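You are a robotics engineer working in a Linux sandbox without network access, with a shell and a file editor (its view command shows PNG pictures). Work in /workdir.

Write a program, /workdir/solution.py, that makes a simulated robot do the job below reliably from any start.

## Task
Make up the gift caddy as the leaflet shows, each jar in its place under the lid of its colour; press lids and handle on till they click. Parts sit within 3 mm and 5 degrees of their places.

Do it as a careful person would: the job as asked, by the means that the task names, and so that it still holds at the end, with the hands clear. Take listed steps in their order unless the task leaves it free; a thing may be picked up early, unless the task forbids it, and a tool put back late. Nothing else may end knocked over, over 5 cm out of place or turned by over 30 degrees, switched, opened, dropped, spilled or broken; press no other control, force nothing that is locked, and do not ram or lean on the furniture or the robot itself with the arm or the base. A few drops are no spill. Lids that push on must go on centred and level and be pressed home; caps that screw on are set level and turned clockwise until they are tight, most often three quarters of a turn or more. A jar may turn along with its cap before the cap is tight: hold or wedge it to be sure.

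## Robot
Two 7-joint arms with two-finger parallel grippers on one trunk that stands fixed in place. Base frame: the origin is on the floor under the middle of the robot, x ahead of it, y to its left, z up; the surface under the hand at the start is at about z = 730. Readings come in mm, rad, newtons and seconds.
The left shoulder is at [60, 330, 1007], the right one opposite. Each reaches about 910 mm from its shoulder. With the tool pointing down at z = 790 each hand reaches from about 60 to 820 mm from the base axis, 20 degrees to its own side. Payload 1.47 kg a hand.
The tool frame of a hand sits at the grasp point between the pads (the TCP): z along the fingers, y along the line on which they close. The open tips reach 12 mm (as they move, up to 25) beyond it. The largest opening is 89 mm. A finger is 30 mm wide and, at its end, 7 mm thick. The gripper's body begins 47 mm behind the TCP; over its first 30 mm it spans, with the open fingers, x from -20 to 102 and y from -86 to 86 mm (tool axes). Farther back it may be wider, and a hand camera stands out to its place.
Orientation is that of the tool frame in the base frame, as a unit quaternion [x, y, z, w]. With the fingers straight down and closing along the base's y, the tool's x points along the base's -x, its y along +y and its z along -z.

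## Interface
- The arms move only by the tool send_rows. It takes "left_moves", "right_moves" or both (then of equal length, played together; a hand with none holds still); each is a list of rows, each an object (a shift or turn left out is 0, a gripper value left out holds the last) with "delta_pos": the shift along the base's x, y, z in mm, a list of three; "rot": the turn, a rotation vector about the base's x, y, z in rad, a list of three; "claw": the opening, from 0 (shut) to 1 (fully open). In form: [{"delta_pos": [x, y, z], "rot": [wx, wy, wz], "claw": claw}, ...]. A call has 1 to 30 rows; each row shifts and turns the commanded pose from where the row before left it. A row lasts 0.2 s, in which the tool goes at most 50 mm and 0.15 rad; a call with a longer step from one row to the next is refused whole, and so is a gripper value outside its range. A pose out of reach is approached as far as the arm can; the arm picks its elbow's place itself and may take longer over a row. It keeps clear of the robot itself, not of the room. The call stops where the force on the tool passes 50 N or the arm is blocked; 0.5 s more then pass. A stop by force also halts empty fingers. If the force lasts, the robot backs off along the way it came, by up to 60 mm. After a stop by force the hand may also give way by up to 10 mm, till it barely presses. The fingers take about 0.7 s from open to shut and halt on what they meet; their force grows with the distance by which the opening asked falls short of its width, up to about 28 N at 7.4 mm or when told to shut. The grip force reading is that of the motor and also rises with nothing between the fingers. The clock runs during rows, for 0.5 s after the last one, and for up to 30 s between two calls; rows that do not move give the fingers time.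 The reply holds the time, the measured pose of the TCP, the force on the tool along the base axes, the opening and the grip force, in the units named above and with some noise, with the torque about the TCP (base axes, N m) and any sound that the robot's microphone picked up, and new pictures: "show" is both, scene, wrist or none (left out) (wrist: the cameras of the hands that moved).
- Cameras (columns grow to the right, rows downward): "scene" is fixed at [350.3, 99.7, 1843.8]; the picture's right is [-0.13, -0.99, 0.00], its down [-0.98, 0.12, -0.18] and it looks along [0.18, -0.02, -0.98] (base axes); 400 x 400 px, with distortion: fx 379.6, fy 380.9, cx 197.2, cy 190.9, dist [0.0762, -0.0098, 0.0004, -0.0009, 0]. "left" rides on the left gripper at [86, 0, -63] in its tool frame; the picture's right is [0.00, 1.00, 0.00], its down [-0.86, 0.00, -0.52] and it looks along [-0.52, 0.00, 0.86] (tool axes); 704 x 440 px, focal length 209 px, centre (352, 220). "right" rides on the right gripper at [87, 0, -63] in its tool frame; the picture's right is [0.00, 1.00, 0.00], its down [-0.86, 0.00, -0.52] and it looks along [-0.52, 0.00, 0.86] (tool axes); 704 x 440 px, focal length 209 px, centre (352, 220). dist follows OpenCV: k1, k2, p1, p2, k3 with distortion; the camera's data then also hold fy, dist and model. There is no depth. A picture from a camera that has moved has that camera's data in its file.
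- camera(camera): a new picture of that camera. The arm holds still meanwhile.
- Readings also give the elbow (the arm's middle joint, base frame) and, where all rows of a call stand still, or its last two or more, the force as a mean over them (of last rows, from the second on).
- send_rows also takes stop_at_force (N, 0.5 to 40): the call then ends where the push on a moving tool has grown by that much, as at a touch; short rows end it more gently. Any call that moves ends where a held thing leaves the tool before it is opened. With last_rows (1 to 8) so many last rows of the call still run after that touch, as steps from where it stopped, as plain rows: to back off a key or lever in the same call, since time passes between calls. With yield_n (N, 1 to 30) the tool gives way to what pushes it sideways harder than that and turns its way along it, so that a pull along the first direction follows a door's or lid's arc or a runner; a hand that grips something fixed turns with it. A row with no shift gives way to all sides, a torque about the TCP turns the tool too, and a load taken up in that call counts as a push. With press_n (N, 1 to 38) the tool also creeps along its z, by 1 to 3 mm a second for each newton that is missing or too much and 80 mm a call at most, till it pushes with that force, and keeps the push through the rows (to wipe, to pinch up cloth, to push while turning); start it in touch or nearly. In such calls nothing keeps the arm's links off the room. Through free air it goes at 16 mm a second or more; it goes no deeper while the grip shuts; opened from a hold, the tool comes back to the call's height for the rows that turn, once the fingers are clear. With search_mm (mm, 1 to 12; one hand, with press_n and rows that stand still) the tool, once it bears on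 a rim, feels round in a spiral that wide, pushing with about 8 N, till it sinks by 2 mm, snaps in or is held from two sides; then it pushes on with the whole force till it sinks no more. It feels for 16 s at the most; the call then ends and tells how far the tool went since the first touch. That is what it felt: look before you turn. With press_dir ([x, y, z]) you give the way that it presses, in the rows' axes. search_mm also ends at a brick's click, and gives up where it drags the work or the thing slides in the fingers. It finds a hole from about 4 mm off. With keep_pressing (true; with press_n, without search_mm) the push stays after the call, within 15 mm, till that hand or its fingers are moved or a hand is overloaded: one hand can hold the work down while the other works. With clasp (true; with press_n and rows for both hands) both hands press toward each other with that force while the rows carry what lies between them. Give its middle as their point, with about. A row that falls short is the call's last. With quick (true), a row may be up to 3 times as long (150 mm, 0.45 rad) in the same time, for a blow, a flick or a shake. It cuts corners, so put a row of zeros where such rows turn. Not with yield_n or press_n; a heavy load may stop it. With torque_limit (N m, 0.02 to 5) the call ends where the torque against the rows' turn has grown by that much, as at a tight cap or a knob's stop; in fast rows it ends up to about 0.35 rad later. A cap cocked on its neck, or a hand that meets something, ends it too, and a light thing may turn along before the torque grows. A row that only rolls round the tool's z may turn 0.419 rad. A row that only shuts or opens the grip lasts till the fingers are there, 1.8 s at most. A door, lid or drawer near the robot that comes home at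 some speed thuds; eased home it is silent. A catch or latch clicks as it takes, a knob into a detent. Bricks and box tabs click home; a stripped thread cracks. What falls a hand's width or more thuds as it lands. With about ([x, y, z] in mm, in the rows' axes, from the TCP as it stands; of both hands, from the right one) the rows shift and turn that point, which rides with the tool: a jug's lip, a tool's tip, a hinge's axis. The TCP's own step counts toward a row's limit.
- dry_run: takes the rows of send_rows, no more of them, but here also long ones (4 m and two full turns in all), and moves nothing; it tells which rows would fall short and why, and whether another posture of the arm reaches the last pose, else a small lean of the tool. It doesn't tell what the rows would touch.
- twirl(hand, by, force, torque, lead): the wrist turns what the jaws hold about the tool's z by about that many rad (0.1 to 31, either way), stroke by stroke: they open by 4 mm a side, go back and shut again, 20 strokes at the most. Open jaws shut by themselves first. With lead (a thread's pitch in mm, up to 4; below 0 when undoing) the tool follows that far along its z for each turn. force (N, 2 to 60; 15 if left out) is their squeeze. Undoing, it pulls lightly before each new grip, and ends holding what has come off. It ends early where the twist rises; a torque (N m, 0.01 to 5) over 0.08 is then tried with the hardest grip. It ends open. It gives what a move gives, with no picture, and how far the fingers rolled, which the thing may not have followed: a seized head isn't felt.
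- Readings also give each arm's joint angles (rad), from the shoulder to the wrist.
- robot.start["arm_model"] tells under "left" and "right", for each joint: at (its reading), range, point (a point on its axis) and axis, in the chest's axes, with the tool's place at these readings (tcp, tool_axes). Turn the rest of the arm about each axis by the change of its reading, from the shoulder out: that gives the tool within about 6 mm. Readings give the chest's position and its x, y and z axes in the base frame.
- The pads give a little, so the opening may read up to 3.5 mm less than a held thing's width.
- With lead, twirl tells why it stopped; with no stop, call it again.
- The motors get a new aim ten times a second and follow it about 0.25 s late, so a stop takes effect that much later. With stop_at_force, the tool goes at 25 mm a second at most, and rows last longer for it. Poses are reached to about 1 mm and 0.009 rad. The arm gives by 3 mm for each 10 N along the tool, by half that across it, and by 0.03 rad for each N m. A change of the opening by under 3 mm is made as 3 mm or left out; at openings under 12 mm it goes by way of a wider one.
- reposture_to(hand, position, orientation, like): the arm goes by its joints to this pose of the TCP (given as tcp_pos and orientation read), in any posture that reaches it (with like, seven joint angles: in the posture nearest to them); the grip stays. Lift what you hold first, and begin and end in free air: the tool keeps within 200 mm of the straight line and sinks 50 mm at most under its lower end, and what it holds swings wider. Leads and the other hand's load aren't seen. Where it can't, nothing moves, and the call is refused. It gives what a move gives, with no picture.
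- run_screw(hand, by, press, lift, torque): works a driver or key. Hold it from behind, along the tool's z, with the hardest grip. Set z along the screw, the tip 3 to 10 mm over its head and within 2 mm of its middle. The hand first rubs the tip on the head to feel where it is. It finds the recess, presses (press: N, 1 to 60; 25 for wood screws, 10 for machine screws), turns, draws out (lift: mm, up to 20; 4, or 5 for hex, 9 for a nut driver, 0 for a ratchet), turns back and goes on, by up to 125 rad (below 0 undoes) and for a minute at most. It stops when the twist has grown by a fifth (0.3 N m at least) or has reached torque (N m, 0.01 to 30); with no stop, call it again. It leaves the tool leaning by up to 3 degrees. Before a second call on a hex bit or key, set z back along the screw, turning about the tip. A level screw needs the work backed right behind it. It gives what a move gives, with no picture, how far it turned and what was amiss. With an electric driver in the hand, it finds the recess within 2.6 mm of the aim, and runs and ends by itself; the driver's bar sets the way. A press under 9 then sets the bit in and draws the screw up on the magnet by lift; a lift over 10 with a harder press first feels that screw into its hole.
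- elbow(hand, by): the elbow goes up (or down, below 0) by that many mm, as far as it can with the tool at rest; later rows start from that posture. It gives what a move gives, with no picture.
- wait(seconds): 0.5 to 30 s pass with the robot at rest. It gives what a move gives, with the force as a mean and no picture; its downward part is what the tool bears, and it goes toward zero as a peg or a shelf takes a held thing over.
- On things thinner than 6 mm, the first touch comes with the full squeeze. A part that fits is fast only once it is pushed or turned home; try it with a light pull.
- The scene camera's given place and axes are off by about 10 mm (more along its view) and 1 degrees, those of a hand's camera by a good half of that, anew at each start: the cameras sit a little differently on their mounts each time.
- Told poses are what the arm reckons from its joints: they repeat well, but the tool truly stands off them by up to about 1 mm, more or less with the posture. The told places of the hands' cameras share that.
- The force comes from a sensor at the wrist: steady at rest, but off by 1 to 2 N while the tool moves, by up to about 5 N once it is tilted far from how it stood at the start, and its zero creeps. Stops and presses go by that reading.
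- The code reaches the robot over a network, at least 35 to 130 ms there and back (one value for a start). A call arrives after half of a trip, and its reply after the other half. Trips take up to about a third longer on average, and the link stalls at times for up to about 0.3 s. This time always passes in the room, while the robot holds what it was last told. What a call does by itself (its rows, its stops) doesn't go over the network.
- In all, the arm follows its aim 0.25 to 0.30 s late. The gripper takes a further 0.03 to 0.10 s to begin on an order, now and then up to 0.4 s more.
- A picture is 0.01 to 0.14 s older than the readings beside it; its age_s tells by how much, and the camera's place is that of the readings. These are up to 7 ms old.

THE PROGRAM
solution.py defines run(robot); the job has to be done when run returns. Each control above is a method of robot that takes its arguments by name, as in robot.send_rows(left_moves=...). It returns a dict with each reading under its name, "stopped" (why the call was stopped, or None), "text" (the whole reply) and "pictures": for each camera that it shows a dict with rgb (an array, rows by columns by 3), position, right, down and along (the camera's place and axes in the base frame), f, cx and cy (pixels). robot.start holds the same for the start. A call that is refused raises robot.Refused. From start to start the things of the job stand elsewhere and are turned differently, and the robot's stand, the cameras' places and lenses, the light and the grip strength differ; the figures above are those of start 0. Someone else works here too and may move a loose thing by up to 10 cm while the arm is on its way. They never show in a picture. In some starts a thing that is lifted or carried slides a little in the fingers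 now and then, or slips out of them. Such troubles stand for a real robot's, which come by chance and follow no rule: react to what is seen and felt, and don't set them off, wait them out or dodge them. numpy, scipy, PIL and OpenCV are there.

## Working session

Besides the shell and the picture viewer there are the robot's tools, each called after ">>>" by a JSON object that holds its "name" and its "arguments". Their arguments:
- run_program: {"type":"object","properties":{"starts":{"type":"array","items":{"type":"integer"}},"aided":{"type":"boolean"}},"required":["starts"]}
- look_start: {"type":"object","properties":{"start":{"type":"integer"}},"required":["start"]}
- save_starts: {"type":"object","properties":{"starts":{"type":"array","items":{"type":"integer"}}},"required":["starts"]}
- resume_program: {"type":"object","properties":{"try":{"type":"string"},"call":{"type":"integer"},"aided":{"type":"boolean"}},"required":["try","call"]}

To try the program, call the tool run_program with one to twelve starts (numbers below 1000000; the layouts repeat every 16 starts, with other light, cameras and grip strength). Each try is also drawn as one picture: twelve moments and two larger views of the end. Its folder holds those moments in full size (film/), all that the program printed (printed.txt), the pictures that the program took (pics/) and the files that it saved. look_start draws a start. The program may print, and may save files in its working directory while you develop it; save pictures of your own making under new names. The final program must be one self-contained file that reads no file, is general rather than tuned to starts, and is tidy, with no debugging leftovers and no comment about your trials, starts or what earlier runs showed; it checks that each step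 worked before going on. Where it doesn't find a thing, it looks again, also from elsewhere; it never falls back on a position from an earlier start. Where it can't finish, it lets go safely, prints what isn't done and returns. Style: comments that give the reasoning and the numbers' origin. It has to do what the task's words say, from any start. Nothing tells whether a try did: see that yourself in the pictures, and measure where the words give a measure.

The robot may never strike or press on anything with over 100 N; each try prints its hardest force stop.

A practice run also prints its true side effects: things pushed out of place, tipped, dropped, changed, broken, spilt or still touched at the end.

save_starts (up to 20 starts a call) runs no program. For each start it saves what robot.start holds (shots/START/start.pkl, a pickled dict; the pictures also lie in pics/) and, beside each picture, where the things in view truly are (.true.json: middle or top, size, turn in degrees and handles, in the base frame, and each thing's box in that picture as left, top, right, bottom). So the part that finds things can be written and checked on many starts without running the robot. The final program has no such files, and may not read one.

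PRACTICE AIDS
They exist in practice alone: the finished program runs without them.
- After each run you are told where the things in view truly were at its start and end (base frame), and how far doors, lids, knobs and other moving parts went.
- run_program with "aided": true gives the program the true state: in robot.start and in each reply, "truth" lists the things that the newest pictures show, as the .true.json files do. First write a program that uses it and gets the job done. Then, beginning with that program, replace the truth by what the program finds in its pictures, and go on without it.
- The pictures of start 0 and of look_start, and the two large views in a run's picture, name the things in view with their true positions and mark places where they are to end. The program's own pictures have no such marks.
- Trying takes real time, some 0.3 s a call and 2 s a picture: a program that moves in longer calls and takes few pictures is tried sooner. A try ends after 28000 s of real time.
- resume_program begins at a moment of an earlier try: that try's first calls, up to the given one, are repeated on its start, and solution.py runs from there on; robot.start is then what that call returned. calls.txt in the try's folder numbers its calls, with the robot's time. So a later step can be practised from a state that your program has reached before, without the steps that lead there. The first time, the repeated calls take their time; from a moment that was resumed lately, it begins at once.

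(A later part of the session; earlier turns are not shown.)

```bash
cd /workdir && sed -n 900,1400p solution.py
```

```text
    return fit(shape, T, views, dict(x=0.5))[1]


def foot_sign(T, views):
    """The higher, the likelier a lying jar has its foot where T has it. The crackers colour that
    place from every side; as far from the label the other way, some view sees only the table."""
    spots = carry(T, list(itertools.product(range(-14, 15, 4), range(-14, 15, 4), (8, 11, 14))))
    return min((np.abs(view.tints(spots)).mean() for view in views if view.shows(spots).all()), default=0.08)


def hollow_sign(T, views):
    """Above 0 if a lid has its open side where T has it. A view into that side shows the inner
    wall darker by 30 % and more, while the top is even to within 10 %."""
    votes = 0.0
    for view in views:
        facing = unit(view.eye - carry(T, LID_HEIGHT / 2 * UP)) @ T[:3, 2]
        spots = carry(T, [(*radius * way, LID_HEIGHT * (facing > 0)) for way in ring(40) for radius in (12, 19, 23)])
        if abs(facing) > 0.35 and view.shows(spots).all():
            grey = lookup(view.smooth, view.project(spots)).max(axis=1)
            votes += np.sign(facing) * np.clip(np.percentile(grey, 8) / np.median(grey) - 0.84, -0.1, 0.15)
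    return votes


def find_leaflet(points, views, near):
    """The leaflet's pose: the steep plane that holds most of the room's points around `near`."""
    points = points[(points[:, 2] > TABLE + 35) & (np.linalg.norm(points[:, :2] - near[:2], axis=1) < 380)]
    a, b, c = points[np.random.default_rng(0).integers(len(points), size=(3, 400))]
    normals = unit(np.cross(b - a, c - a))
    close = np.abs(normals @ points.T - (normals * a).sum(axis=1, keepdims=True)) < 4
    steep = np.linalg.norm(normals[:, :2], axis=1) > 0.7
    points = points[close[np.argmax(close.sum(axis=1) * steep)]]
    middle = points.mean(axis=0)
    back = np.linalg.svd(points - middle, full_matrices=False)[2][2]
    back = back * np.sign(back[0])
    across = unit(np.cross(back, UP))
    rising = np.cross(across, back)
    foot = middle - rising * (middle[2] - TABLE) / rising[2]
    foot = foot + across * np.mean(np.percentile((points - foot) @ across, (2, 98)))
    return fit(LEAFLET, pose(foot, np.c_[across, back, rising]), views, dict(x=70))[0]


def find_wall(plan):
    """The wall, which stands just beyond the long straight edge of the table on the left."""
    along_x = plan.edges(TABLE).real.mean(axis=1) * (plan.places[:, 0, 1] > 400)
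    edge = plan.places[np.argmax(along_x), 0, 1] if along_x.max() > 0.25 else plan.places[-1, 0, 1]
    return box((-500, 1500), (edge + 18, edge + 300), (0, 2000))


class Clutter:
    """Whatever else lies on the table: the places where no view sees the bare top though no known
    thing hides it. It serves as a solid of a finger's length in height."""

    T, reach, TOP = pose(), np.inf, TABLE + 45

    def __init__(self, plan, known):
        bare = np.zeros(plan.size[::-1], bool)
        for view in plan.views:
            colours, weight = plan.laid(view, TABLE)
            colours = colours / view.white
            bare |= (weight > 0.05) & (np.abs(tint(colours)) < 0.15) & (colours.max(axis=2) > 0.33)
        spots = np.c_[plan.places[~bare], np.full((~bare).sum(), TABLE + 2)]
        hidden = ~np.any([view.shows(spots, known) for view in plan.views], axis=0)
        bare[~bare] = hidden | (np.min([solid.distance(spots) for solid in known], axis=0) < 8)
        bare = cv2.morphologyEx(bare.astype(np.uint8), cv2.MORPH_CLOSE, np.ones((3, 3)))
        self.corner, self.room = plan.corner, cv2.distanceTransform(bare, cv2.DIST_L2, 5) * plan.CELL

    def distance(self, points):
        aside = lookup(self.room, (points[:, :2] - self.corner) / Plan.CELL)
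        return np.hypot(aside, np.maximum(points[:, 2] - self.TOP, 0))


# ---------------------------------------------------------------- kinds of things

# A fit's support from which on a thing counts as seen, and that which will do just where it is expected.
SURE, FAINT = 0.4, 0.25


@dataclasses.dataclass
class Kind:
    shape: Shape
    levels: tuple               # heights of the level edges by which it is searched for
    width: int                  # between the pads
    gaps: tuple = ()            # the opening to come with, and the one to let go with
    grasps: list = ()           # the tool's poses in its frame
    turns: list = (pose(),)     # the turns that leave it the same
    leans: list = (pose(),)     # how it may give way when it is gripped
    half: float = 0.0           # of a flat part: half its length
    paint: np.ndarray = None    # the patches that show its colour
    sure: float = SURE          # the support with which it counts as seen, also a little off its known place
    near: float = 2.0           # within so many mm of its known place a faint support will do
    sign: object = None         # tells from the views if a pose is right, rather than that pose flipped
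    flip: np.ndarray = None
    steepest: float = 42.0      # tilted by more degrees than this, it has fallen over
    fallen: "Kind" = None       # what it is when it has fallen over
    spare: "Kind" = None        # the same thing in another grip, for getting it out of a tight spot
    lies: np.ndarray = None     # of a fallen kind: its axes when it lies flat
    rolls: tuple = (0, 180)     # of a fallen kind: the turns about its own z (degrees) that leave it the same
    righted: list = ()          # of a fallen round kind: the poses on the table to which one grip can turn it
    sink: float = 0.0           # how far the tips press on beyond the grasp, to feel the table

    @property
    def is_round(self):
        return len(self.turns) > 2

    @property
    def rests(self):
        """Some poses in which it can be set on the table as it is."""
        rest = pose() if self.lies is None else self.shape.resting(self.lies)
        return [rest] if self.is_round else [turn @ rest for turn in ANY_WAY[::3]]

    def when(self, T):
        """The kind that it is in this pose."""
        return self.fallen.when(T) if self.fallen and tilt_of(T) > self.steepest else self

    def as_gripped(self, T):
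        """The poses that it may take as the pads close on it. A flat part that leans is straightened,
        and slides up between them by as much as its foot would sink."""
        ways = [T @ lean for lean in self.leans]
        if self.lies is None and not self.is_round and tilt_of(T) > 8:
            axis, pivot = unit(np.cross(T[:3, 2], UP)), carry(T, 0.75 * self.levels[0] * UP)
            straightened = [swung(axis, share * min(tilt_of(T), 36), pivot) @ T for share in (0.5, 1)]
            ways += [way @ pose((T - way)[2, 3] / way[2, 2] * UP) for way in straightened]
        return ways

    def face_up(self, T):
        """Of the poses in which a fallen thing is the same, the one that its grasps are meant for."""
        if self.lies is None:
            return T
        return max((T @ standing(0, 0, 0, roll) for roll in self.rolls), key=lambda T: T[2, :3] @ self.lies[2])

    def right_way(self, T, views):
        if not self.sign:
            return self.face_up(T)
        return max(self.face_up(T), self.face_up(T @ self.flip), key=lambda T: self.sign(T, views))


ANY_WAY = [standing(0, 0, 0, yaw) for yaw in range(-180, 180, 15)]
ROUND_TILTS = (-16, -8, 0, 8, 15, 22, 30, 38, 46, 53, 60)
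BOTH_WAYS = [pose(), standing(0, 0, 0, 180)]


def pinches(offsets, levels, tilts, width, yaws=(0,)):
    return [pinch(x, level, yaw, tilt, width)
            for x, level, tilt, yaw in itertools.product(offsets, levels, tilts, yaws)]


# The fingers lean to reach far. On a jar they stay 2 mm above the caddy's rim, on a lid 2 mm above
# the table. A short divider is taken beside its middle, where the long one will cross it; the card
# near an end, so that the finger behind it finds room between two lids.
JARS = Kind(JAR, (JAR_HEIGHT, *BAND), 54, (78, 64), pinches([0], [RIM - FLOOR + 2], (*ROUND_TILTS, 67), 54),
            ANY_WAY, paint=cylinder(JAR_RADIUS + 0.3, *BAND).coat(4, (0, 1)), near=4)
LIDS = Kind(LID, (12.8,), 58, (80, 68), pinches([0], [2], ROUND_TILTS, 58),
            ANY_WAY, paint=cylinder(28.5, 0, LID_HEIGHT).coat(4), steepest=100,
            sign=hollow_sign, flip=swung(X, 180, LID_HEIGHT / 2 * UP))
LONG, SHORT = (
    Kind(shape, (40,), 4, (28, 20), pinches(offsets, (10, 20), (0, 12, 24, 36, 46), 4), BOTH_WAYS, half=half,
         paint=shape.solids[0].coat(4))
    for shape, offsets, half in ((LONG_DIVIDER, (0, -58, 58), 105), (SHORT_DIVIDER, (-26, 26), 69)))
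CARDS = Kind(CARD, (68,), 3, (24, 13), pinches((-28, 28), [58], (0,), 3, (0, 180)),
             leans=[swung(X, lean, 63 * UP) for lean in (0, -6, -10, -13, 6, 10, 13)], half=35,
             sign=print_sign, flip=BOTH_WAYS[1])
HANDLES = Kind(HANDLE, (BAR,), 16, (50, 40), pinches((0, -25), [BAR - 19], (0, 15, 30, 45, 55, 65, 72), 16),
               BOTH_WAYS, half=123, paint=HANDLE.solids[-1].coat(4))
# The caddy is taken by an end wall, beside the handle's socket.
WALL_PINCHES = [end @ pose(109 * Y) @ grasp for end in BOTH_WAYS
                for grasp in pinches((-34, 34), [18], (-8, -4, 0, 4, 8), 6, (0, 180))]
CADDIES = Kind(CADDY, (RIM,), 6, (30, 26), WALL_PINCHES, half=134, sure=0.5, sign=pocket_sign, flip=BOTH_WAYS[1])


def can_fall(kind, lies, where, grasps, **changes):
    """Tells how a kind is taken when it has fallen over; the grasps count from a height on its own axis."""
    grasps = [pose(where * UP, lies.T) @ grasp for grasp in grasps]
    kind.fallen = dataclasses.replace(kind, **dict(lies=lies, levels=(), turns=[pose()], grasps=grasps) | changes)


def edge_pinches(inner, outer):
    """Grasps across a divider's long edges, beside where the other hand will take it over. They are
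    also rolled, for one that lies aslant; toward its top edge only at an end and with the camera
    outward, or the other hand would find no room."""
    return [pose(axes=spin(X, roll)) @ pinch(x, level - 20 * np.sin(np.radians(abs(roll))), yaw, 0, 40)
            for roll, level in itertools.product((0, -14, 14, -28, 28), (-0.8, 0.5))
            for x, yaw in itertools.product((-outer, -inner, inner, outer), (0, 180))
            if roll <= 0 or x == (-outer if yaw else outer)]


# An edge pinch would buckle the card, so the card is taken up only where it still stands or leans.
for divider, offsets in ((LONG, (42, 88)), (SHORT, (20, 52))):
    can_fall(divider, spin(X, 90), 20, edge_pinches(*offsets), width=40, gaps=(53, 53), sink=6,
             flip=swung(X, 180, 20 * UP), sign=functools.partial(notch_sign, divider.shape))
can_fall(HANDLES, spin(X, 90), BAR, pinches((-25, 25), [-5], (0, 15, 30), 16, (0, 180)), gaps=(36, 36))
can_fall(JARS, spin(Y, 90), 38, pinches((0, -12), [-15], (0, -10, -20, -32, -44, 15, 30), 54, (0, 180)),
         shape=LYING_JAR, gaps=(74, 68), rolls=range(360), sign=foot_sign, flip=swung(X, 180, np.mean(BAND) * UP),
         steepest=138, righted=ANY_WAY)
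# What is upside down is first set on its side. A lid's top then faces the robot, from where it can be taken again.
can_fall(JARS.fallen, spin(X, 180), JAR_HEIGHT, pinches([0], [RIM - FLOOR + 2], (0, 30, 46, 58, 67, -25), 54),
         shape=UPTURNED_JAR, gaps=JARS.gaps, turns=ANY_WAY, rolls=[0], sign=None, righted=JARS.fallen.rests)
can_fall(LIDS, spin(X, 180), LID_HEIGHT, pinches([0], [2], (0, 30, 46, 58, -25), 58), turns=ANY_WAY,
         righted=[turn @ LID.resting(spin(Y, -90), 0.8) for turn in ANY_WAY[8:17]])
# A jar that has rolled against something is taken by its ends. The pads reach 17 mm past its axis,
# so that they bear on the rim of its mouth.
JARS.fallen.spare = dataclasses.replace(JARS.fallen, width=70, gaps=(88, 82), grasps=[
    pose(JAR_HEIGHT / 2 * UP, spin(Y, 90).T @ tool_axes(yaw, tilt)) @ pose((17 - tip_length(70)) * UP)
    for yaw in (90, -90) for tilt in (0, 15, 30, 45, 58, -15)])


class Thing:
    """A part of the kit. It stands by itself, or rides with a parent: a hand, the caddy, a jar."""

    def __init__(self, name, kind, seat=None, colour=None):
        self.name, self.seat, self.colour = name, seat, colour
        self.kind = self.upright_kind = kind
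        self.parent, self.local, self.origin = None, None, None
        self.lost = self.done = False
        self.futile = []        # the directions in which it has been dragged in vain

    @property
    def pose(self):
        return self.parent.pose @ self.local if self.parent else self.local

    def put(self, T, parent=None):
        self.parent, self.local = parent, inverse(parent.pose) @ T if parent else T

    def lay(self, T):
        """It rests by itself in this pose, which also tells its kind."""
        self.kind, self.lost = self.upright_kind.when(T), False
        self.put(self.kind.face_up(T))

    def solids(self):
        return self.kind.shape.at(self.pose)


# ---------------------------------------------------------------- one arm

class Trouble(Exception):
    """A step did not work out."""


class Impasse(Trouble):
    """A step can't be done, so that trying it again is of no use."""


class Arm:
    """Moves one arm and keeps its latest readings. Every move starts from the measured pose, so
    what a stop or a sagging load did to the commanded pose never adds up."""

    FARTHEST, NEAREST = 637.0, 215.0     # shoulder to wrist, with some bend left in the elbow

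    def __init__(self, robot, side):
        self.robot, self.side, self.sign = robot, side, 1 if side == "left" else -1
        self.linkage = Linkage(robot.start, side)
        self.rest = pose((350, self.sign * 320, 980), tool_axes(0, 10))
        self.rest_joints = next(self.linkage.postures(self.rest))
        self.load, self.white, self.partner = None, None, None
        self.clicked, self.mishaps = False, 0       # since it has last gripped something
        self.note(robot.start)
        self.idle_force = self.force
        told = robot.start["pictures"][side]
        axes = Rotation.from_matrix(np.c_[told["right"], told["down"], told["along"]]).as_matrix()
        self.mount = inverse(self.pose) @ pose(told["position"], axes)

    def read(self, reply):
        self.note(reply)
        self.partner.note(reply)

    def note(self, reply):
        own = {key[len(self.side) + 1:]: value for key, value in reply.items() if key.startswith(self.side + "_")}
        self.pose = pose(own["tcp_pos"], Rotation.from_quat(own["orientation"]).as_matrix())
        self.force, self.joints = np.array(own["force"]), np.array(own["joint angles"])
        self.opening, self.stopped = own["opening"], reply["stopped"]
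        self.clicked |= "snap" in (reply.get("heard") or "")

    def send(self, rows, **options):
        for first in range(0, len(rows), 30):
            reply = self.robot.send_rows(**{self.side + "_moves": rows[first:first + 30]}, **options)
            self.read(reply)
            if self.stopped:
                break
        return reply

    def move(self, *goals, step=35.0, guard=None):
        """Goes straight from pose to pose, `step` mm a row; with a guard (N) only until it feels
        that much. Tells whether it went the whole way."""
        if all(steps_between(self.pose, goal, 2.5) == 1 for goal in goals) and not guard:
            return True
        rows = []
        for A, B in zip((self.pose, *goals), goals):
            count = steps_between(A, B, step)
            rows += [dict(delta_pos=list((B - A)[:3, 3] / count), rot=list(turn_between(A, B) / count))] * count
        self.send(rows, **({"stop_at_force": guard} if guard else {}))
        return not self.stopped

    def swing(self, goal, joints):
        """Goes by the joints, which also puts the elbow in its place. Tells whether it got there."""
        try:
            self.read(self.robot.reposture_to(hand=self.side, position=list(goal[:3, 3]), like=list(joints),
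                                              orientation=list(Rotation.from_matrix(goal[:3, :3]).as_quat())))
        except self.robot.Refused:
            return False
        return not self.stopped

    def leave_wall(self):
        """Sets the upper arm upright, with the hand 0.4 rad toward the middle. On that way the elbow's
        lean only shrinks, whereas a direct swing to the rest may take it farther out first. An elbow
        that hangs inward comes up where it is, or the hand would sink, and then leans to the front."""
        hangs, roll = self.joints[1] > 0.2, self.joints[6] / 2
        for turn, lean, bend in [(1.3 * self.joints[0], 0, 1.9), (0, 0.3, 1.6)] if hangs else [(0, 0, 1.9)]:
            joints = np.array([turn, lean, 0.4 - turn, bend, 0, np.pi - bend - lean, roll])
            self.swing(self.linkage.forward(joints)[0], joints)

    def grip(self, opening):
        if abs(opening - self.opening) > 1.5:
            self.send([dict(claw=min(1.0, opening / WIDE_OPEN))])

    def press(self, most, deepest):
        """Pushes straight down until it hears a click (True), or feels `most` N or has sunk by
        `deepest` mm (False), and eases off again.

        The arm gives about 1 mm for each newton, mostly at its shoulder. So the push is made as a
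        turn about the shoulder, and what still pulls sideways is taken out from step to step;
        otherwise the hand would drag the work along."""
        anchor, lever = self.pose, self.pose[:3, 3] - self.linkage.shoulder
        turn = 3.5 * np.cross(UP, lever) / (lever[:2] @ lever[:2])
        total = np.r_[-(self.force - self.idle_force)[2] * UP, 0, 0, 0]
        while not self.clicked and total[2] > -2 * most - deepest:
            push, off = self.force - self.idle_force, (anchor - self.pose)[:3, 3]
            if push[2] > most or off[2] > deepest:
                break
            shift = np.cross(turn, lever) + (0.7 * off + 0.12 * push) * (1, 1, 0)
            self.send([dict(delta_pos=list(shift), rot=list(turn))])
            total += np.r_[shift, turn]
            if self.stopped:
                return self.clicked     # a stop eases off by itself
        # The hand stays as deep as it has sunk, or it would lift the work.
        total[2] += max(0, (anchor - self.pose)[2, 3] - 1)
        self.send([dict(delta_pos=list(-total[:3] / 4), rot=list(-total[3:] / 4))] * 4)
        return self.clicked

    def wipe(self, shift):
        """Goes along at 20 mm a second, pressing down with 5 N."""
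        count = int(np.linalg.norm(shift) / 4)
        rows = [dict(delta_pos=[0, 0, 0])] * 4 + [dict(delta_pos=list(shift / count))] * count
        self.send(rows, press_n=5, press_dir=[0, 0, -1], yield_n=15)

    def picture(self):
        # A picture is up to 0.14 s older than its readings, so the hand first comes to rest.
        reply = self.send([dict(delta_pos=[0, 0, 0])] * 2, show="wrist")
        self.idle_force = self.force
        return reply["pictures"][self.side]

    def view(self, picture, tool, hidden_by=()):
        own = [solid.placed(tool) for solid in fingers(self.opening) + HAND_BODY[:1]]
        return View(picture, tool @ self.mount, own + list(hidden_by), self.white)

    def reaches(self, T, spare=0):
        return self.NEAREST + spare < self.linkage.stretch(T) < self.FARTHEST - spare

    def is_resting(self):
        return np.linalg.norm((self.pose - self.rest)[:3, 3]) < 15

    def bearing(self, place):
        """The direction (degrees) from the shoulder to a place."""
        out = place - self.linkage.shoulder
        return np.degrees(np.arctan2(out[1], out[0]))

    def bends(self, joints):
        """The arm's course from shoulder to hand as rows of point and radius, as the cameras see
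        it. The housings of elbow and wrist stand out along their axes, to the arm's own side."""
        T, points, axes = self.linkage.forward(joints)
        elbow, wrist, out = points[3], points[5], self.sign * axes
        forearm = out[4] * np.sign(out[4] @ (wrist - elbow))
        return np.array([(*points[1], 62), (*elbow, 60), (*(elbow + 78 * out[3]), 66),
                         (*(wrist - 275 * forearm + 65 * out[3]), 48), (*(wrist - 250 * forearm), 48),
                         (*(wrist - 165 * forearm), 42), (*(wrist + 62 * out[5]), 42), (*wrist, 44),
                         (*carry(T, -self.linkage.wrist_back * UP), 44), (*carry(T, -170 * UP), 44)])

    def links(self, joints):
        """The arm as a string of balls, no more than 35 mm apart."""
        bends = self.bends(joints)
        return np.vstack([np.linspace(a, b, int(np.linalg.norm(b - a) / 35) + 2) for a, b in zip(bends, bends[1:])])

    def hand(self, T=None):
        T = self.pose if T is None else T
        return [solid.placed(T) for solid in fingers(self.opening) + HAND_BODY + [HAND_CAMERA]]

    def solids(self, at_rest=False):
        T, joints = (self.rest, self.rest_joints) if at_rest else (self.pose, self.joints)
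        bends = self.bends(joints)
        return self.hand(T) + [tube(a[3] + 10, a[:3], b[:3]) for a, b in zip(bends, bends[1:])]

    def skin(self, slide=0):
        """The hand with what it holds, in the tool frame; the load also as if it had slid down."""
        held = [carry(inverse(self.pose) @ raised(self.load.pose, -by), self.load.kind.shape.skin)
                for by in {0, slide} if self.load]
        return np.vstack([hand_skin(round(self.opening))] + held)


# ---------------------------------------------------------------- what stands where

# The leaflet's plan of the jars, back row first and from left to right, in the caddy's frame.
CELLS = dict(red=(36, 72), yellow=(36, 0), green=(36, -72), pink=(-36, 72), blue=(-36, 0), orange=(-36, -72))
LID_HOME = 60.0         # a closed lid's underside above the jar's
LIDS_TOP = FLOOR + LID_HOME + LID_HEIGHT
CARD_FALL = 8.0         # the card slides the last mm by itself, where the lids leave no room for a finger
HANDLE_HOME = 10.0
# From its seat to where a card stands on the pocket's front wall and leans on the caddy's rim.
PERCHED = pose((0, -3.5, POCKET_TOP - POCKET_FLOOR), spin(X, -10))

# Where the left camera goes to see the table (place, yaw, tilt, roll); the right one mirrors it.
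# The turns about all three axes are what reveals the camera's mount.
SURVEY = [((560, 250, 1090), 0, 30, 0), ((700, 260, 1060), 0, 48, 0), ((620, 100, 1070), -45, 25, 15),
          ((520, 120, 1050), -90, 10, 0), ((560, 330, 1050), 55, 15, -15), ((480, 200, 1080), -20, 38, -18),
          ((600, 60, 1020), -10, 5, 0)]
TOP = (270, -620), (1010, 720)      # the corners of the part of the table where the kit is laid out
WHOLE_TOP = (190, -620), (1010, 720)    # a jar can roll right up to the front edge

TUMBLING = dict(x=4, y=4, z=4, roll=8, pitch=4, yaw=4)      # the spans of a fit in all freedoms
SLOTTED = dict(x=3, y=1, z=6, roll=3, pitch=3)              # those for a flat part in its slot


def overviews(arm, offset=(0, 0, 0)):
    """The tool's poses for a look over the table."""
    return [pose(np.add(place, offset) * (1, arm.sign, 1) - axes @ CAMERA_AT, axes) for place, yaw, tilt, roll in SURVEY
            for axes in [tool_axes(arm.sign * yaw, tilt, arm.sign * roll)]]


def search(plan, shape, base, levels, yaws, count):
    """The likeliest poses of a shape, each fitted to the views, with its support."""
    spans = dict(x=5, y=5, yaw=3) if len(yaws) > 1 else dict(x=5, y=5)
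    return [fit(shape, T, plan.views, spans) for T in plan.places_for(shape, base, levels, yaws, count)]


class Table:
    """The arms, the kit and all that is in their way."""

    def __init__(self, robot):
        self.robot, self.arms = robot, [Arm(robot, "left"), Arm(robot, "right")]
        self.arms[1].partner, self.arms[0].partner = self.arms
        self.caddy = Thing("caddy", CADDIES)
        self.dividers = [Thing("long divider", LONG, standing(0, 0, FLOOR, 90), "pale"),
                         Thing("first short divider", SHORT, standing(0, 36, FLOOR), "pale"),
                         Thing("second short divider", SHORT, standing(0, -36, FLOOR), "pale")]
        self.jars = [Thing(f"{colour} jar", JARS, standing(*cell, FLOOR), colour) for colour, cell in CELLS.items()]
        self.lids = [Thing(f"{jar.colour} lid", LIDS, raised(jar.seat, LID_HOME), jar.colour) for jar in self.jars]
        self.card = Thing("card", CARDS, standing(-78.5, 0, POCKET_FLOOR, -90))
        self.handle = Thing("handle", HANDLES, standing(0, 0, HANDLE_HOME, 90), "red")
        self.parts = [*self.dividers, *self.jars, *self.lids, self.card, self.handle]
        self.fixtures, self.ground, self.rack, self.leaflet = [], [], [], None

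    def solids(self, *but):
        """All that is known to stand there, but for some things and whatever rides with them."""
        things = [thing for thing in [self.caddy] + self.parts
                  if thing.local is not None and thing not in but and thing.parent not in but]
        return self.fixtures + [solid for thing in things for solid in thing.solids()]

    def obstacles(self, arm, *but, other_rests=False):
        return self.solids(arm, *but) + arm.partner.solids(other_rests) + self.ground

    def look(self, arm):
        return arm.view(arm.picture(), arm.pose, arm.partner.hand())

    def survey(self):
        """Finds the cameras' mounts and everything on the table; if need be, from more places."""
        views, points = [], []
        # The left elbow may begin right next to the wall.
        self.arms[0].leave_wall()
        for arm in self.arms[::-1]:
            arm.swing(arm.rest, arm.rest_joints)
            arm.grip(WIDE_OPEN)
        # What is still faint after a second round will be seen from nearer before it is gripped.
        for offset, least in (((0, 0, 0), SURE + 0.04), ((-70, -30, -20), FAINT + 0.03)):
            for arm in self.arms:
                pictures, tools = [], []
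                for T in overviews(arm, offset):
                    if any(arm.swing(T, joints) for joints in arm.linkage.postures(T)):
                        pictures.append(arm.picture())
                        tools.append(arm.pose)
                arm.swing(arm.rest, arm.rest_joints)
                arm.mount, seen = calibrate(pictures, tools, arm.mount)
                arm.white = white_of(map(arm.view, pictures, tools))
                points.append(seen)
                views += map(arm.view, pictures, tools)
            plan = Plan(views, *TOP)
            missing = self.identify(plan, least)
            if not missing:
                self.leaflet = find_leaflet(np.vstack(points), views, self.caddy.pose[:3, 3])
                self.fixtures += LEAFLET.at(self.leaflet)
                self.add_wall(find_wall(plan))
                self.ground = [Clutter(plan, self.solids()), box((200, 1200), (-1500, 1500), (TABLE - 40, TABLE))]
                return
        raise Trouble("can't find the " + ", ".join(missing))

    def add_wall(self, wall):
        self.fixtures.append(wall)
        for arm in self.arms:
            arm.linkage.leftmost = wall.T[1, 3] - wall.half[1] - 170

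    def identify(self, plan, least):
        """Finds the kit in a plan of the whole table, and tells what lacks the least support."""
        views, base, missing = plan.views, TABLE + STAND_FLOOR, []
        for thing in self.parts:
            thing.local = None
```

```bash
cd /workdir && sed -n 1400,1900p solution.py
```

```text
            thing.local = None

        def best(name, found):
            T, support = max(found, key=lambda pair: pair[1], default=(pose(), 0))
            if support < least:
                missing.append(name)
            return T

        self.caddy.put(CADDIES.right_way(best("caddy", search(plan, CADDY, TABLE, (RIM,), range(0, 180, 3), 3)), views))
        # A flat part alone looks like any straight edge, so each is searched for with its stand.
        filled = sum((shape.moved(slot) for shape, slot in RACK_SLOTS), RACK)
        rack = best("dividers", search(plan, filled, base, (40, -2), range(0, 360, 3), 3))
        for divider, (shape, slot) in zip(self.dividers, RACK_SLOTS):
            divider.put(fit(shape, rack @ slot, views, dict(x=8, y=2, yaw=1))[0])
        self.handle.put(best("handle", search(plan, HANDLE + HANDLE_STAND, base, (BAR, 35.5, -2), range(0, 180, 3), 3)))
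        self.rack = RACK.at(rack)
        self.fixtures = self.rack + HANDLE_STAND.at(self.handle.pose)
        # The card has play in its stand, so it is fitted once more by itself.
        stands = search(plan, CARD + CARD_STAND, base, (68, 14.5, -4), range(0, 180, 6), 12)
        card = best("card", [fit(CARD, T, views, dict(x=3, y=3), CARD_STAND.at(T))
                             for T, _ in stands if self.has_room(CARD, T)])
        self.card.put(CARDS.right_way(card, views))
        self.fixtures += CARD_STAND.at(card)
        for things in (self.jars, self.lids):
            kind = things[0].kind
            found = [(T, support) for T, support in search(plan, kind.shape, TABLE, kind.levels, (0,), 16)
                     if support > least and self.has_room(kind.shape, T)]
            tints = [tint_at(kind.paint, T, views, kind.shape.at(T)) for T, _ in found]
            errors = np.array([[mismatch(tint, thing.colour) for tint in tints] for thing in things])
            # A lid faintly resembles the jar of its colour; a tenth more support outweighs a better hue.
            costs = np.where(errors < 1, errors - [10 * support for _, support in found], 1)
            named = {i: j for i, j in zip(*linear_sum_assignment(costs)) if errors[i, j] < 1}
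            for i, thing in enumerate(things):
                if i in named:
                    thing.put(found[named[i]][0])
                else:
                    missing.append(thing.name)
        return missing

    def fitted(self, thing, views, spans, frame=None, guess=None, kind=None):
        """A thing's pose as new views show it, and its support. The fit starts from its known pose
        and the spans count in a level frame there, unless others are given."""
        guess = thing.pose if guess is None else guess
        frame = standing(*guess[:3, 3], yaw_of(guess)) if frame is None else frame
        local = inverse(frame) @ guess
        riders = [solid for part in self.parts if part.parent is thing
                  for solid in part.kind.shape.at(guess @ part.local)]
        T, support = fit((kind or thing.kind).shape.moved(local), frame, views, spans, self.solids(thing) + riders)
        return T @ local, support

    def refit(self, thing, views, spans, near=0):
        """Corrects a thing's pose from new views, and tells whether they bear it out."""
        T, support = self.fitted(thing, views, spans)
        # Faint edges, such as a clear jar's from above, will do if they are just where expected.
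        is_near = np.linalg.norm((T - thing.pose)[:3, 3]) < max(near, thing.kind.near)
        seen = support > (FAINT if is_near else thing.kind.sure)
        if seen:
            thing.put(T, thing.parent)
        return seen

    def has_room(self, shape, T, *but):
        """Whether a shape at T rests on something and is a thing of its own, not some known thing
        seen again: a clear jar's foot looks much like a lid, and the caddy's wall like a divider."""
        points, solids = carry(T, shape.skin[:, :3]), self.solids(*but)
        height, gaps = points[:, 2].min() - TABLE, np.array([solid.distance(points) for solid in solids])
        if height < -12 or min(gaps.min(), height) > 10:
            return False
        if shape in (LONG_DIVIDER, SHORT_DIVIDER):
            # It is only 4 mm thick, and may lie face to face with something.
            return np.percentile(gaps.min(axis=0), 75) > 3
        if shape is LID and height > 0.5:
            # It is hollow, so off the table it can hang right over the rack's posts.
            gaps = gaps[[solid not in self.rack for solid in solids]]
        return np.median(gaps.min(axis=0)) > 5

    def sightings(self, thing, views, guesses, spans, astray):
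        """Support and pose for those guesses at a thing that the views bear out."""
        def possible(T):
            # The leaflet shows the lids nearly life-size; a fit to those reaches through its face.
            if BEHIND_LEAFLET.placed(self.leaflet).distance(carry(T, kind.shape.skin[:, :3])).min() < 0:
                return False
            # Where a thing would be all but hidden, any stray edge would bear it out.
            tint = thing.colour and tint_at(kind.paint, T, views, kind.shape.at(T) + self.solids(thing), 0.2)
            # In the caddy's shade a divider takes on the dark wood's hue.
            return ((not thing.colour or mismatch(tint, thing.colour) < 1 + 0.25 * (thing in self.dividers))
                    and self.has_room(kind.shape, T, thing, *astray))

        for T in guesses:
            kind = thing.upright_kind.when(T)
            if possible(T):
                for _ in range(2):
                    frame = T @ pose(kind.shape.edges[:, :3].mean(axis=0))
                    frame = frame if spans is TUMBLING else pose(frame[:3, 3])
                    T, support = self.fitted(thing, views, spans, frame, T, kind)
                if support > SURE and possible(T):
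                    yield support, kind.right_way(T, views)

    def standing_still(self, thing, plan, astray):
        """The sightings of a thing that has only been moved."""
        kind = thing.upright_kind
        base = TABLE + STAND_FLOOR * (thing in (self.card, self.handle))
        guesses = plan.places_for(kind.shape, base, kind.levels, (0,) if kind.is_round else range(0, 180, 3), 40)
        if thing is self.card and thing.origin is not None:
            # Any straight edge looks like its top, but away from the caddy it can stand only in its stand.
            guesses = [T for T in guesses if np.linalg.norm((T - thing.origin)[:3, 3]) < 25]
        return list(self.sightings(thing, plan.views, guesses, dict(x=6, y=6, yaw=4), astray))

    def in_cells(self, jar, views):
        """The sightings of a jar that has dropped into a free cell, either way up. The wood tinges
        its label there, so the crackers have to tell the colour."""
        for cell in (self.caddy.pose @ other.seat for other in self.jars if other is jar or not other.done):
            if mismatch(tint_at(CRACKERS, cell, views, self.solids(jar)), jar.colour) < 1:
                for guess in (cell, cell @ swung(X, 180, JAR_HEIGHT / 2 * UP)):
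                    T, support = self.fitted(jar, views, dict(x=7, y=7), cell, guess, JARS.when(guess))
                    if support > SURE:
                        yield support, T

    def at_pocket(self, views):
        """The sighting of the card in its pocket or, if that fits clearly better, on it. Its upright
        edges fit either pose."""
        seat = self.caddy.pose @ self.card.seat
        low, high = (self.fitted(self.card, views, SLOTTED, guess=seat @ T) for T in (pose(), PERCHED))
        T, support = high if high[1] > low[1] + 0.08 else low
        return [(support, T)] * (support > SURE)

    def tumbled(self, thing, plan, astray):
        """The sightings of a thing that may have fallen in any way. Those fits that are free to tilt
        count a little less, and less still where they leave some of the colour uncovered."""
        kind = thing.upright_kind
        outline = Silhouette(kind.paint, thing.colour, plan.views, self.solids(thing, *astray))
        # Shade and shine shift a hue by up to 30 degrees, and some crackers are as pale as the dividers.
        alike = [part for part in self.jars + self.lids + [self.handle]
                 if abs(COLOURS[part.colour][0] - COLOURS[thing.colour][0]) < 30]
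        for part in alike + (self.dividers + self.jars) * (thing in self.dividers):
            if part is not thing:
                outline.discount(carry(part.pose, part.kind.shape.skin[:, :3]))
        for _ in range(3):
            guesses = outline.search(plan.corner, plan.places[-1, -1])
            best, most = guesses[0], max(1e-6, outline.score(guesses[0]))
            # The colour doesn't tell up from down, nor where the handle's legs are.
            rolls = range(0, 360, 10) if thing is self.handle else (0, 180)
            guesses = [T @ swung(X, roll, outline.middle) for T in guesses[:12 // len(rolls) or 1] for roll in rolls]
            found = [(support - 1.08 + outline.score(T) / most, T)
                     for support, T in self.sightings(thing, plan.views, guesses, TUMBLING, astray)]
            # Most likely it rests squarely, on one of its ends or sides: on the table, or across the rack.
            if kind.is_round:
                turns = [np.eye(3), spin(X, 180)] + [spin(UP, yaw) @ spin(Y, 90) for yaw in range(0, 180, 30)]
                levels = [0]
            else:
                turns = [spin(UP, yaw_of(best)) @ spin(X, roll) for roll in range(0, 360, 90)]
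                levels = [0, STAND_FLOOR + RACK_POSTS] * (thing in self.dividers)
            rests = [kind.shape.resting(axes, TABLE + level) for axes in turns for level in levels]
            guesses = [shifted(T, carry(best - T, outline.middle) * (1, 1, 0)) for T in rests]
            spans = dict(x=10, y=10, yaw=15 if kind.is_round else 3)
            for support, T in self.sightings(thing, plan.views, guesses, spans, astray):
                if kind.is_round or clearance(carry(T, kind.shape.skin), self.solids(thing, *astray)) > -1.5:
                    found.append((support, T))
            if found:
                break
            outline.discount(carry(best, kind.paint[:, :3]))
        return found

    def locate(self, thing, plan, *astray):
        """The best sighting of a thing in a plan, in a list that is empty if there is none."""
        def weighed(merit, T):
            # Crackers show edges everywhere, but their saturation is about 0.3, a label's 0.5 and more.
            label = tint_at(JARS.paint, T, plan.views, JAR.at(T) + self.solids(thing)) if thing in self.jars else 1
            return merit * min(1, abs(label) / 0.5), T

        found = [] if thing in self.dividers else self.standing_still(thing, plan, astray)
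        if thing in self.jars:
            found += self.in_cells(thing, plan.views)
        if thing is self.card and thing.origin is not None:
            found += self.at_pocket(plan.views)
        if thing.colour and not any(weighed(*seen)[0] > SURE + 0.15 for seen in found):
            found += self.tumbled(thing, plan, astray)
        found = sorted(itertools.starmap(weighed, found), key=lambda seen: seen[0])
        return [(merit, T) for merit, T in found[-1:] if merit > 0]


# ---------------------------------------------------------------- planning

RISE = 45.0     # things are reached and left by at least this much of straight way up
SLIDE = 20.0    # about as far as a thing can slide down between the pads and still be held
# Where one hand can hold a thing for the other to take: between the shoulders, above all else.
MEETINGS = [standing(x, y, TABLE + 210) @ turn for x, y in ((560, -40), (560, 40), (620, 0)) for turn in ANY_WAY[::2]]
DRAG = 50.0     # a stroke of the fingertips; after a longer one they would run off a rolling jar
HOVER = SLIDE + 8       # how far above its surroundings a load waits for the last look


def strain(arm, T, opening, obstacles, spare):
    """How awkward it is for the hand to come straight down to T; infinite if it can't, with some
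    mm and degrees to spare."""
    twist = abs(wrapped(yaw_of(T) - arm.bearing(T[:3, 3])))
    lean = 180 - tilt_of(T)
    # The last joint turns by 172 degrees either way; a leaning hand's camera meets the arm sooner.
    if twist + spare > (168 if lean < 10 else 133):
        return np.inf
    if not (arm.reaches(T, spare) and arm.reaches(backed(T, RISE), spare)):
        return np.inf
    # A hand on its side comes from where its shoulder is, or it would cross the other arm.
    if abs(T[2, 1]) > 0.7 and T[:3, 2] @ unit(T[:3, 3] - arm.linkage.shoulder) < 0.7:
        return np.inf
    gap = 12.0
    for height in (0, 15, RISE):
        gap = clearance(carry(backed(T, height), hand_skin(opening)), obstacles, gap)
        if gap < 0.1 + spare / 3:
            return np.inf
    # A gap of only 2 mm weighs as much as 84 degrees of lean: a tight spot is worse than an odd posture.
    return 14 / gap + twist / 45 + lean / 12 + max(0, arm.linkage.stretch(raised(T, RISE)) - 590) / 10


def easiest(arm, poses, grasp, opening, obstacles, count, spare=3):
    """The easiest few of a thing's poses at which the hand can hold it by this grasp, with their strain."""
    rated = sorted(((strain(arm, T @ grasp, opening, obstacles, spare), T) for T in poses), key=lambda pair: pair[0])
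    fitting = ((cost, T) for cost, T in rated if cost < np.inf
               and any(clearance(arm.links(q), obstacles) > spare for q in arm.linkage.postures(T @ grasp)))
    return list(itertools.islice(fitting, count))


def can_close(T, kind, obstacles):
    """Whether nothing else stands between the fingers when they come to grip a thing."""
    return all(clearance(carry(T, hand_skin(opening)), obstacles, 1) > 0
               for opening in range(kind.width, kind.gaps[0], 6))


def drawn_in(arm, T, by=0):
    """T, drawn toward the table's front middle by some mm, or as far as the arm's reach demands."""
    inward = unit(np.r_[300 - T[0, 3], -T[1, 3], 0])
    return shifted(T, inward * max(by, 1.3 * (arm.linkage.stretch(T) + 2 - arm.FARTHEST)))


def straight(arm, joints, *poses):
    """The joints every 25 mm on a straight way from pose to pose; None if the arm can't follow."""
    way = [joints]
    for A, B in zip(poses, poses[1:]):
        for share in np.linspace(0, 1, steps_between(A, B, 25) + 1)[1:]:
            way.append(arm.linkage.follow(way[-1], between(A, B, share)))
            if way[-1] is None:
                return None
    return way


@dataclasses.dataclass
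class Way:
    up: list                # the poses up to where the hand crosses over
    down: list              # the poses from where it has crossed
    joints: np.ndarray      # the arm's joints when it has crossed
    swings: bool            # whether it crosses by the joints rather than in a straight line
    then: list              # the poses to which it can go on


def route(arm, joints, start, goal, skin, obstacles, swings, then=(), like=None):
    """The lowest clear way from start to goal that goes up, across and down, and from which the arm
    can go straight on to some further poses; None if there is none. A swing by the joints gets more
    room, since its way is less exactly known, and must keep a load upright; it ends in a posture
    like the given joints, else in one of the usual ones."""
    margin = 22 if swings else 9

    def tools(way):
        return [arm.linkage.forward(q)[0] for q in way]

    def gap(way):
        return min(clearance(carry(T, skin), obstacles) for T in tools(way))

    def room(way):
        return min(clearance(arm.links(q), obstacles) for q in way)

    def crossings(q, A, B):
        if not swings:
            yield straight(arm, q, A, B)
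            return
        for end in arm.linkage.postures(B) if like is None else (straight(arm, like, goal, B) or [])[-1:]:
            way = list(np.linspace(q, end, int(np.abs(end - q).max() / 0.04) + 2))
            if not arm.load or all(T[2, :3] @ start[2, :3] > 0.93 for T in tools(way)):
                yield way

    for inset, rise in itertools.product((0, 60, 130), (0, 15, 30, 50, 75, 100, 130, 165, 200, 240)):
        level = min(start[2, 3], goal[2, 3]) + rise
        up, down = ([raised(T, min(RISE, height)), drawn_in(arm, raised(T, height), inset)]
                    for T in (start, goal) for height in [max(0, level - T[2, 3])])
        if min(clearance(carry(T, skin), obstacles) for T in (up[1], down[1])) < margin:
            continue
        lifting = straight(arm, joints, start, up[0])
        # The arm leaves as it has come, though its elbow may stand some mm from where it was planned.
        rising = lifting and room(lifting) > min(0, room([joints]) - 8) and straight(arm, lifting[-1], *up)
        for crossing in crossings(rising[-1], up[1], down[1]) if rising else ():
            sinking = crossing and gap(crossing) > margin - 2 and straight(arm, crossing[-1], down[1], down[0])
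            ending = sinking and straight(arm, sinking[-1], down[0], goal, *then)
            if (ending and gap(rising[1:] + sinking) > 0
                    and room(rising + crossing + sinking + ending) > min(0, room(rising[:1]) - 2)):
                return Way(up, [down[1], down[0], goal], crossing[-1], swings, then)
    return None


@dataclasses.dataclass
class Choice:
    """How to take a thing."""
    arm: Arm
    kind: Kind
    grasp: np.ndarray       # the tool's pose in the thing's frame ...
    turn: np.ndarray        # ... after this turn of the thing, which leaves it the same
    joints: np.ndarray      # the posture in which the arm comes above it
    goal: np.ndarray        # the pose that it can then be brought to


def outlook(target, bearing, slope, distance):
    """The tool's pose from which its camera sees the target along a bearing, at `slope` degrees
    from straight down. The target then shows in the upper half of the picture, clear of the fingers."""
    ray, axes = tool_axes(bearing, slope)[:, 2], tool_axes(bearing, slope + 8)
    return pose(target - distance * ray - axes @ CAMERA_AT, axes)


def outlooks(arm, target, aside):
    """Poses for a look at a target, the best first: steeply from the front, or flatly from some
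    degrees aside, which shows heights."""
    return [outlook(target, arm.bearing(target) + aside * share, slope, distance)
            for share in (1, 0.5) for slope in ((35, 25, 15) if aside else (15, 28, 40)) for distance in (290, 350)]


# ---------------------------------------------------------------- the job

class Job(Table):

    # ------------------------------------------------------------ getting about

    def way_to(self, arm, goal, then=(), like=None, styles=None):
        """An empty hand rather swings, which also sets its posture. A full one rather goes straight,
        and if it can, high enough for a load that slides."""
        obstacles = self.obstacles(arm)
        ways = (route(arm, arm.joints, arm.pose, goal, arm.skin(slide), obstacles, swings, then, like)
                for slide in ((SLIDE, 0) if arm.load else (0,)) for swings in styles or (not arm.load, bool(arm.load)))
        return next(filter(None, ways), None)

    def travel(self, arm, way):
        if not way:
            raise Trouble(f"the {arm.side} hand has no clear way")
        if not way.swings:
            arm.move(*way.up, *way.down)
        elif arm.move(*way.up) and arm.swing(way.down[0], way.joints):
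            arm.move(*way.down[1:])
        elif not arm.stopped:
            # The robot has refused the swing.
            arm.move(way.up[0])
            return self.travel(arm, self.way_to(arm, way.down[-1], way.then, styles=[False]))
        if arm.load:
            self.check_hold(arm)
        if arm.stopped or steps_between(arm.pose, way.down[-1], 12) > 1:
            raise Trouble(f"the {arm.side} hand didn't get there: {arm.stopped or 'out of reach'}")

    def retire(self, arm):
        """Takes an arm to its resting place. Where there is no way, the other arm goes first, and
        then this one goes by some place high over the table."""
        if arm.is_resting():
            return
        way = self.way_to(arm, arm.rest)
        for mover, via in [(arm.partner, arm.partner.rest)] + [(arm, T) for T in overviews(arm)]:
            detour = not way and self.way_to(mover, via)
            if detour:
                self.travel(mover, detour)
                way = self.way_to(arm, arm.rest)
        self.travel(arm, way)

    def visit(self, arm, poses):
        """Takes the empty hand to the first of the poses that it can get to, and looks."""
        obstacles = self.obstacles(arm)
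        for T in poses:
            if arm.reaches(T) and clearance(carry(T, hand_skin(89)), obstacles) > 25:
                way = self.way_to(arm, T)
                if way:
                    self.travel(arm, way)
                    arm.grip(WIDE_OPEN)
                    return [self.look(arm)]
        return []

    def watch(self, arm, thing):
        """Has the free hand look at what the other one holds, from beside its fingers."""
        T, blind = thing.pose, arm.partner.hand() + self.solids(thing)
        points = carry(T, thing.kind.shape.edges[::6, :3])
        target = points.mean(axis=0) - 25 * UP

        def merit(tool):
            eye = carry(tool, CAMERA_AT)
            seen = ~np.any([solid.hides(eye, points) for solid in blind], axis=0)
            face_on = abs(unit(target - eye) @ thing.parent.pose[:3, 1])
            # Best is a near view of its face, from high enough to see into the caddy as well.
            return seen.mean() * (0.3 + face_on) / np.linalg.norm(target - eye) * (eye[2] - TABLE) ** 0.5

        bearings = arm.bearing(target) + np.arange(-60, 61, 15)
        poses = [outlook(target, *how) for how in itertools.product(bearings, (35, 45, 55), (230, 290))]
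        return self.visit(arm, sorted(poses, key=merit, reverse=True))

    def lookouts(self, place):
        """The hands that are free to look at a place, the nearer one first."""
        free = [arm for arm in self.arms if not arm.load]
        return sorted(free, key=lambda arm: np.linalg.norm(place - arm.linkage.shoulder))

    def tour(self, arm, stops):
        """The views from some stops, each a list of poses to choose from."""
        if not arm.partner.load:
            self.retire(arm.partner)
        return [view for poses in stops for view in self.visit(arm, poses)]

    def search_at(self, thing, T, looks=2):
        """The sightings of a thing from three sides of where it is thought to be. One that lies off
        to the side counts half, and is followed up."""
        place = carry(T, thing.kind.shape.middle)
        arm = self.lookouts(place)[0]
        views = self.tour(arm, [outlooks(arm, place, aside) for aside in (0, -50, 50)])
        if not views:
            return []
        plan = Plan(views, place[:2] - 250, place[:2] + 250)
        # What falls may have pushed its neighbours away.
        for part in self.jars + self.lids:
            if (part is not thing and not part.parent and np.linalg.norm(part.pose[:3, 3] - place) < 220
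                    and self.fitted(part, views, dict(x=4, y=4))[1] < FAINT):
                for merit, moved in self.locate(part, plan, thing):
                    if merit > SURE:
                        part.lay(moved)
        found = self.locate(thing, plan)
        for merit, T in found:
            if looks > 1 and np.linalg.norm((carry(T, thing.kind.shape.middle) - place)[:2]) > 40:
                return [(merit / 2, T)] + self.search_at(thing, T, looks - 1)
        return found

    def find_again(self, thing):
        """Searches for a thing at its last place; while it shows at best faintly, also from all over
        the table. Only what can roll gets farther than 250 mm: someone moves a thing by 100 mm at most."""
        found = self.search_at(thing, thing.pose)
        where = WHOLE_TOP if thing.upright_kind.is_round else (thing.pose[:2, 3] - 250, thing.pose[:2, 3] + 250)
        for arm in self.lookouts(thing.pose[:3, 3]):
            if not any(merit > SURE for merit, _ in found):
                views = self.tour(arm, [[T] for T in overviews(arm)])
                for merit, T in self.locate(thing, Plan(views, *where)) if views else ():
                    found += [(merit / 2, T)] + self.search_at(thing, T)
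        merit, T = max(found, key=lambda seen: seen[0], default=(0, None))
        if merit < SURE / 2:
            raise Trouble(f"can't find the {thing.name}")
        thing.lay(T)

    # ------------------------------------------------------------ taking and leaving

    def check_hold(self, arm):
        thing = arm.load
        if arm.opening < 0.5 * thing.kind.width:
            # The arm stops about half a second after a thing has left it.
            place = thing.pose[:2, 3] + np.clip((thing.origin - thing.pose)[:2, 3], -70, 70)
            thing.lay(pose((*place, thing.origin[2, 3]), thing.origin[:3, :3]))
            arm.load, thing.lost = None, True
            raise Trouble(f"the {thing.name} slipped out of the fingers")

    def choose(self, thing, start, goals, arms=None, kind=None):
        """How a thing is most easily taken at the start and put at one of the goals; None if it
        can't be. In a tight spot a round thing is also tried from the sides between the usual ones."""
        kind, arms = kind or thing.kind, arms or [arm for arm in self.arms if not arm.load]
        asides = (0, 5, -5) if kind.is_round else (0,)
        return next(filter(None, (self.best_choice(thing, kind, arms, start, goals, aside) for aside in asides)), None)

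    def best_choice(self, thing, kind, arms, start, goals, aside):
        options = []
        poses = [T @ standing(0, 0, 0, aside) @ turn for T in kind.as_gripped(start) for turn in kind.turns]
        goals = [goal @ turn for goal in goals for turn in kind.turns]
        for arm in arms:
            # The other arm will go out of the way, unless it still holds the thing.
            before, after = (self.obstacles(arm, thing, other_rests=rests) for rests in (not arm.partner.load, True))
            for grasp in kind.grasps:
                takes = [(cost, T) for cost, T in easiest(arm, poses, grasp, kind.gaps[0], before, 3)
                         if can_close(T @ grasp, kind, before)]
                puts = takes and easiest(arm, goals, grasp, kind.gaps[1], after, 3)
                # A grasp is the safer the deeper, the nearer the middle and the more square-on it is.
                risk = np.linalg.norm(grasp[:3, 3]) / 8 + 40 * (1 - np.abs(grasp[:3, 1]).max())
                options += [(a + b + risk + np.linalg.norm(turn_between(A, B)) / 2, arm, before, after, grasp, A, B)
                            for a, A in takes for b, B in puts]
        for cost, arm, before, after, grasp, A, B in sorted(options, key=lambda option: option[0])[:12]:
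            above, over = backed(A @ grasp, RISE), raised(B @ grasp, RISE)
            loaded = np.vstack([hand_skin(kind.width), carry(inverse(grasp), kind.shape.skin)])
            # Either the arm begins in a usual posture, or in that which leads to one at the goal.
            backward = (way[-1] for q in itertools.islice(arm.linkage.postures(over), 1)
                        for way in [straight(arm, q, over, above)] if way)
            empty = hand_skin(kind.gaps[0])
            for joints in itertools.chain(itertools.islice(arm.linkage.postures(above), 2), backward):
                if (route(arm, joints, above, over, loaded, after, False, [B @ grasp]) and
                        route(arm, arm.rest_joints, arm.rest, above, empty, before, True, [A @ grasp], joints)):
                    return Choice(arm, kind, grasp, inverse(start) @ A, joints, B)
        return None

    def free_spots(self, thing, rests, count):
        """A thing's poses on some bare places with room for the fingers, the handiest first."""
        spots = np.array(list(itertools.product(range(400, 701, 30), range(-270, 391, 30), [TABLE + 8])))
        solids, skin = self.solids(thing) + self.ground[:1], thing.kind.shape.skin
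        room = np.min([solid.distance(spots) for solid in solids], axis=0)
        # Half way to the caddy both arms are likely to reach it.
        aim = (thing.pose + 2 * self.caddy.pose)[:3, 3] / 3 * (0.75, 1, 1)
        poses = ([standing(x, y, TABLE) @ rest for rest in rests]
                 for x, y, _ in sorted(spots[room > 62], key=lambda spot: np.linalg.norm(spot - aim)))
        fitting = ([T for T in group if thing.upright_kind.is_round or clearance(carry(T, skin), solids) > 20]
                   for group in poses)
        return sum(itertools.islice(filter(None, fitting), 0, 3 * count, 3), [])

    def move_aside(self, thing, suits):
        """Sets a loose thing down on a bare spot that suits; tells whether there was a way."""
```

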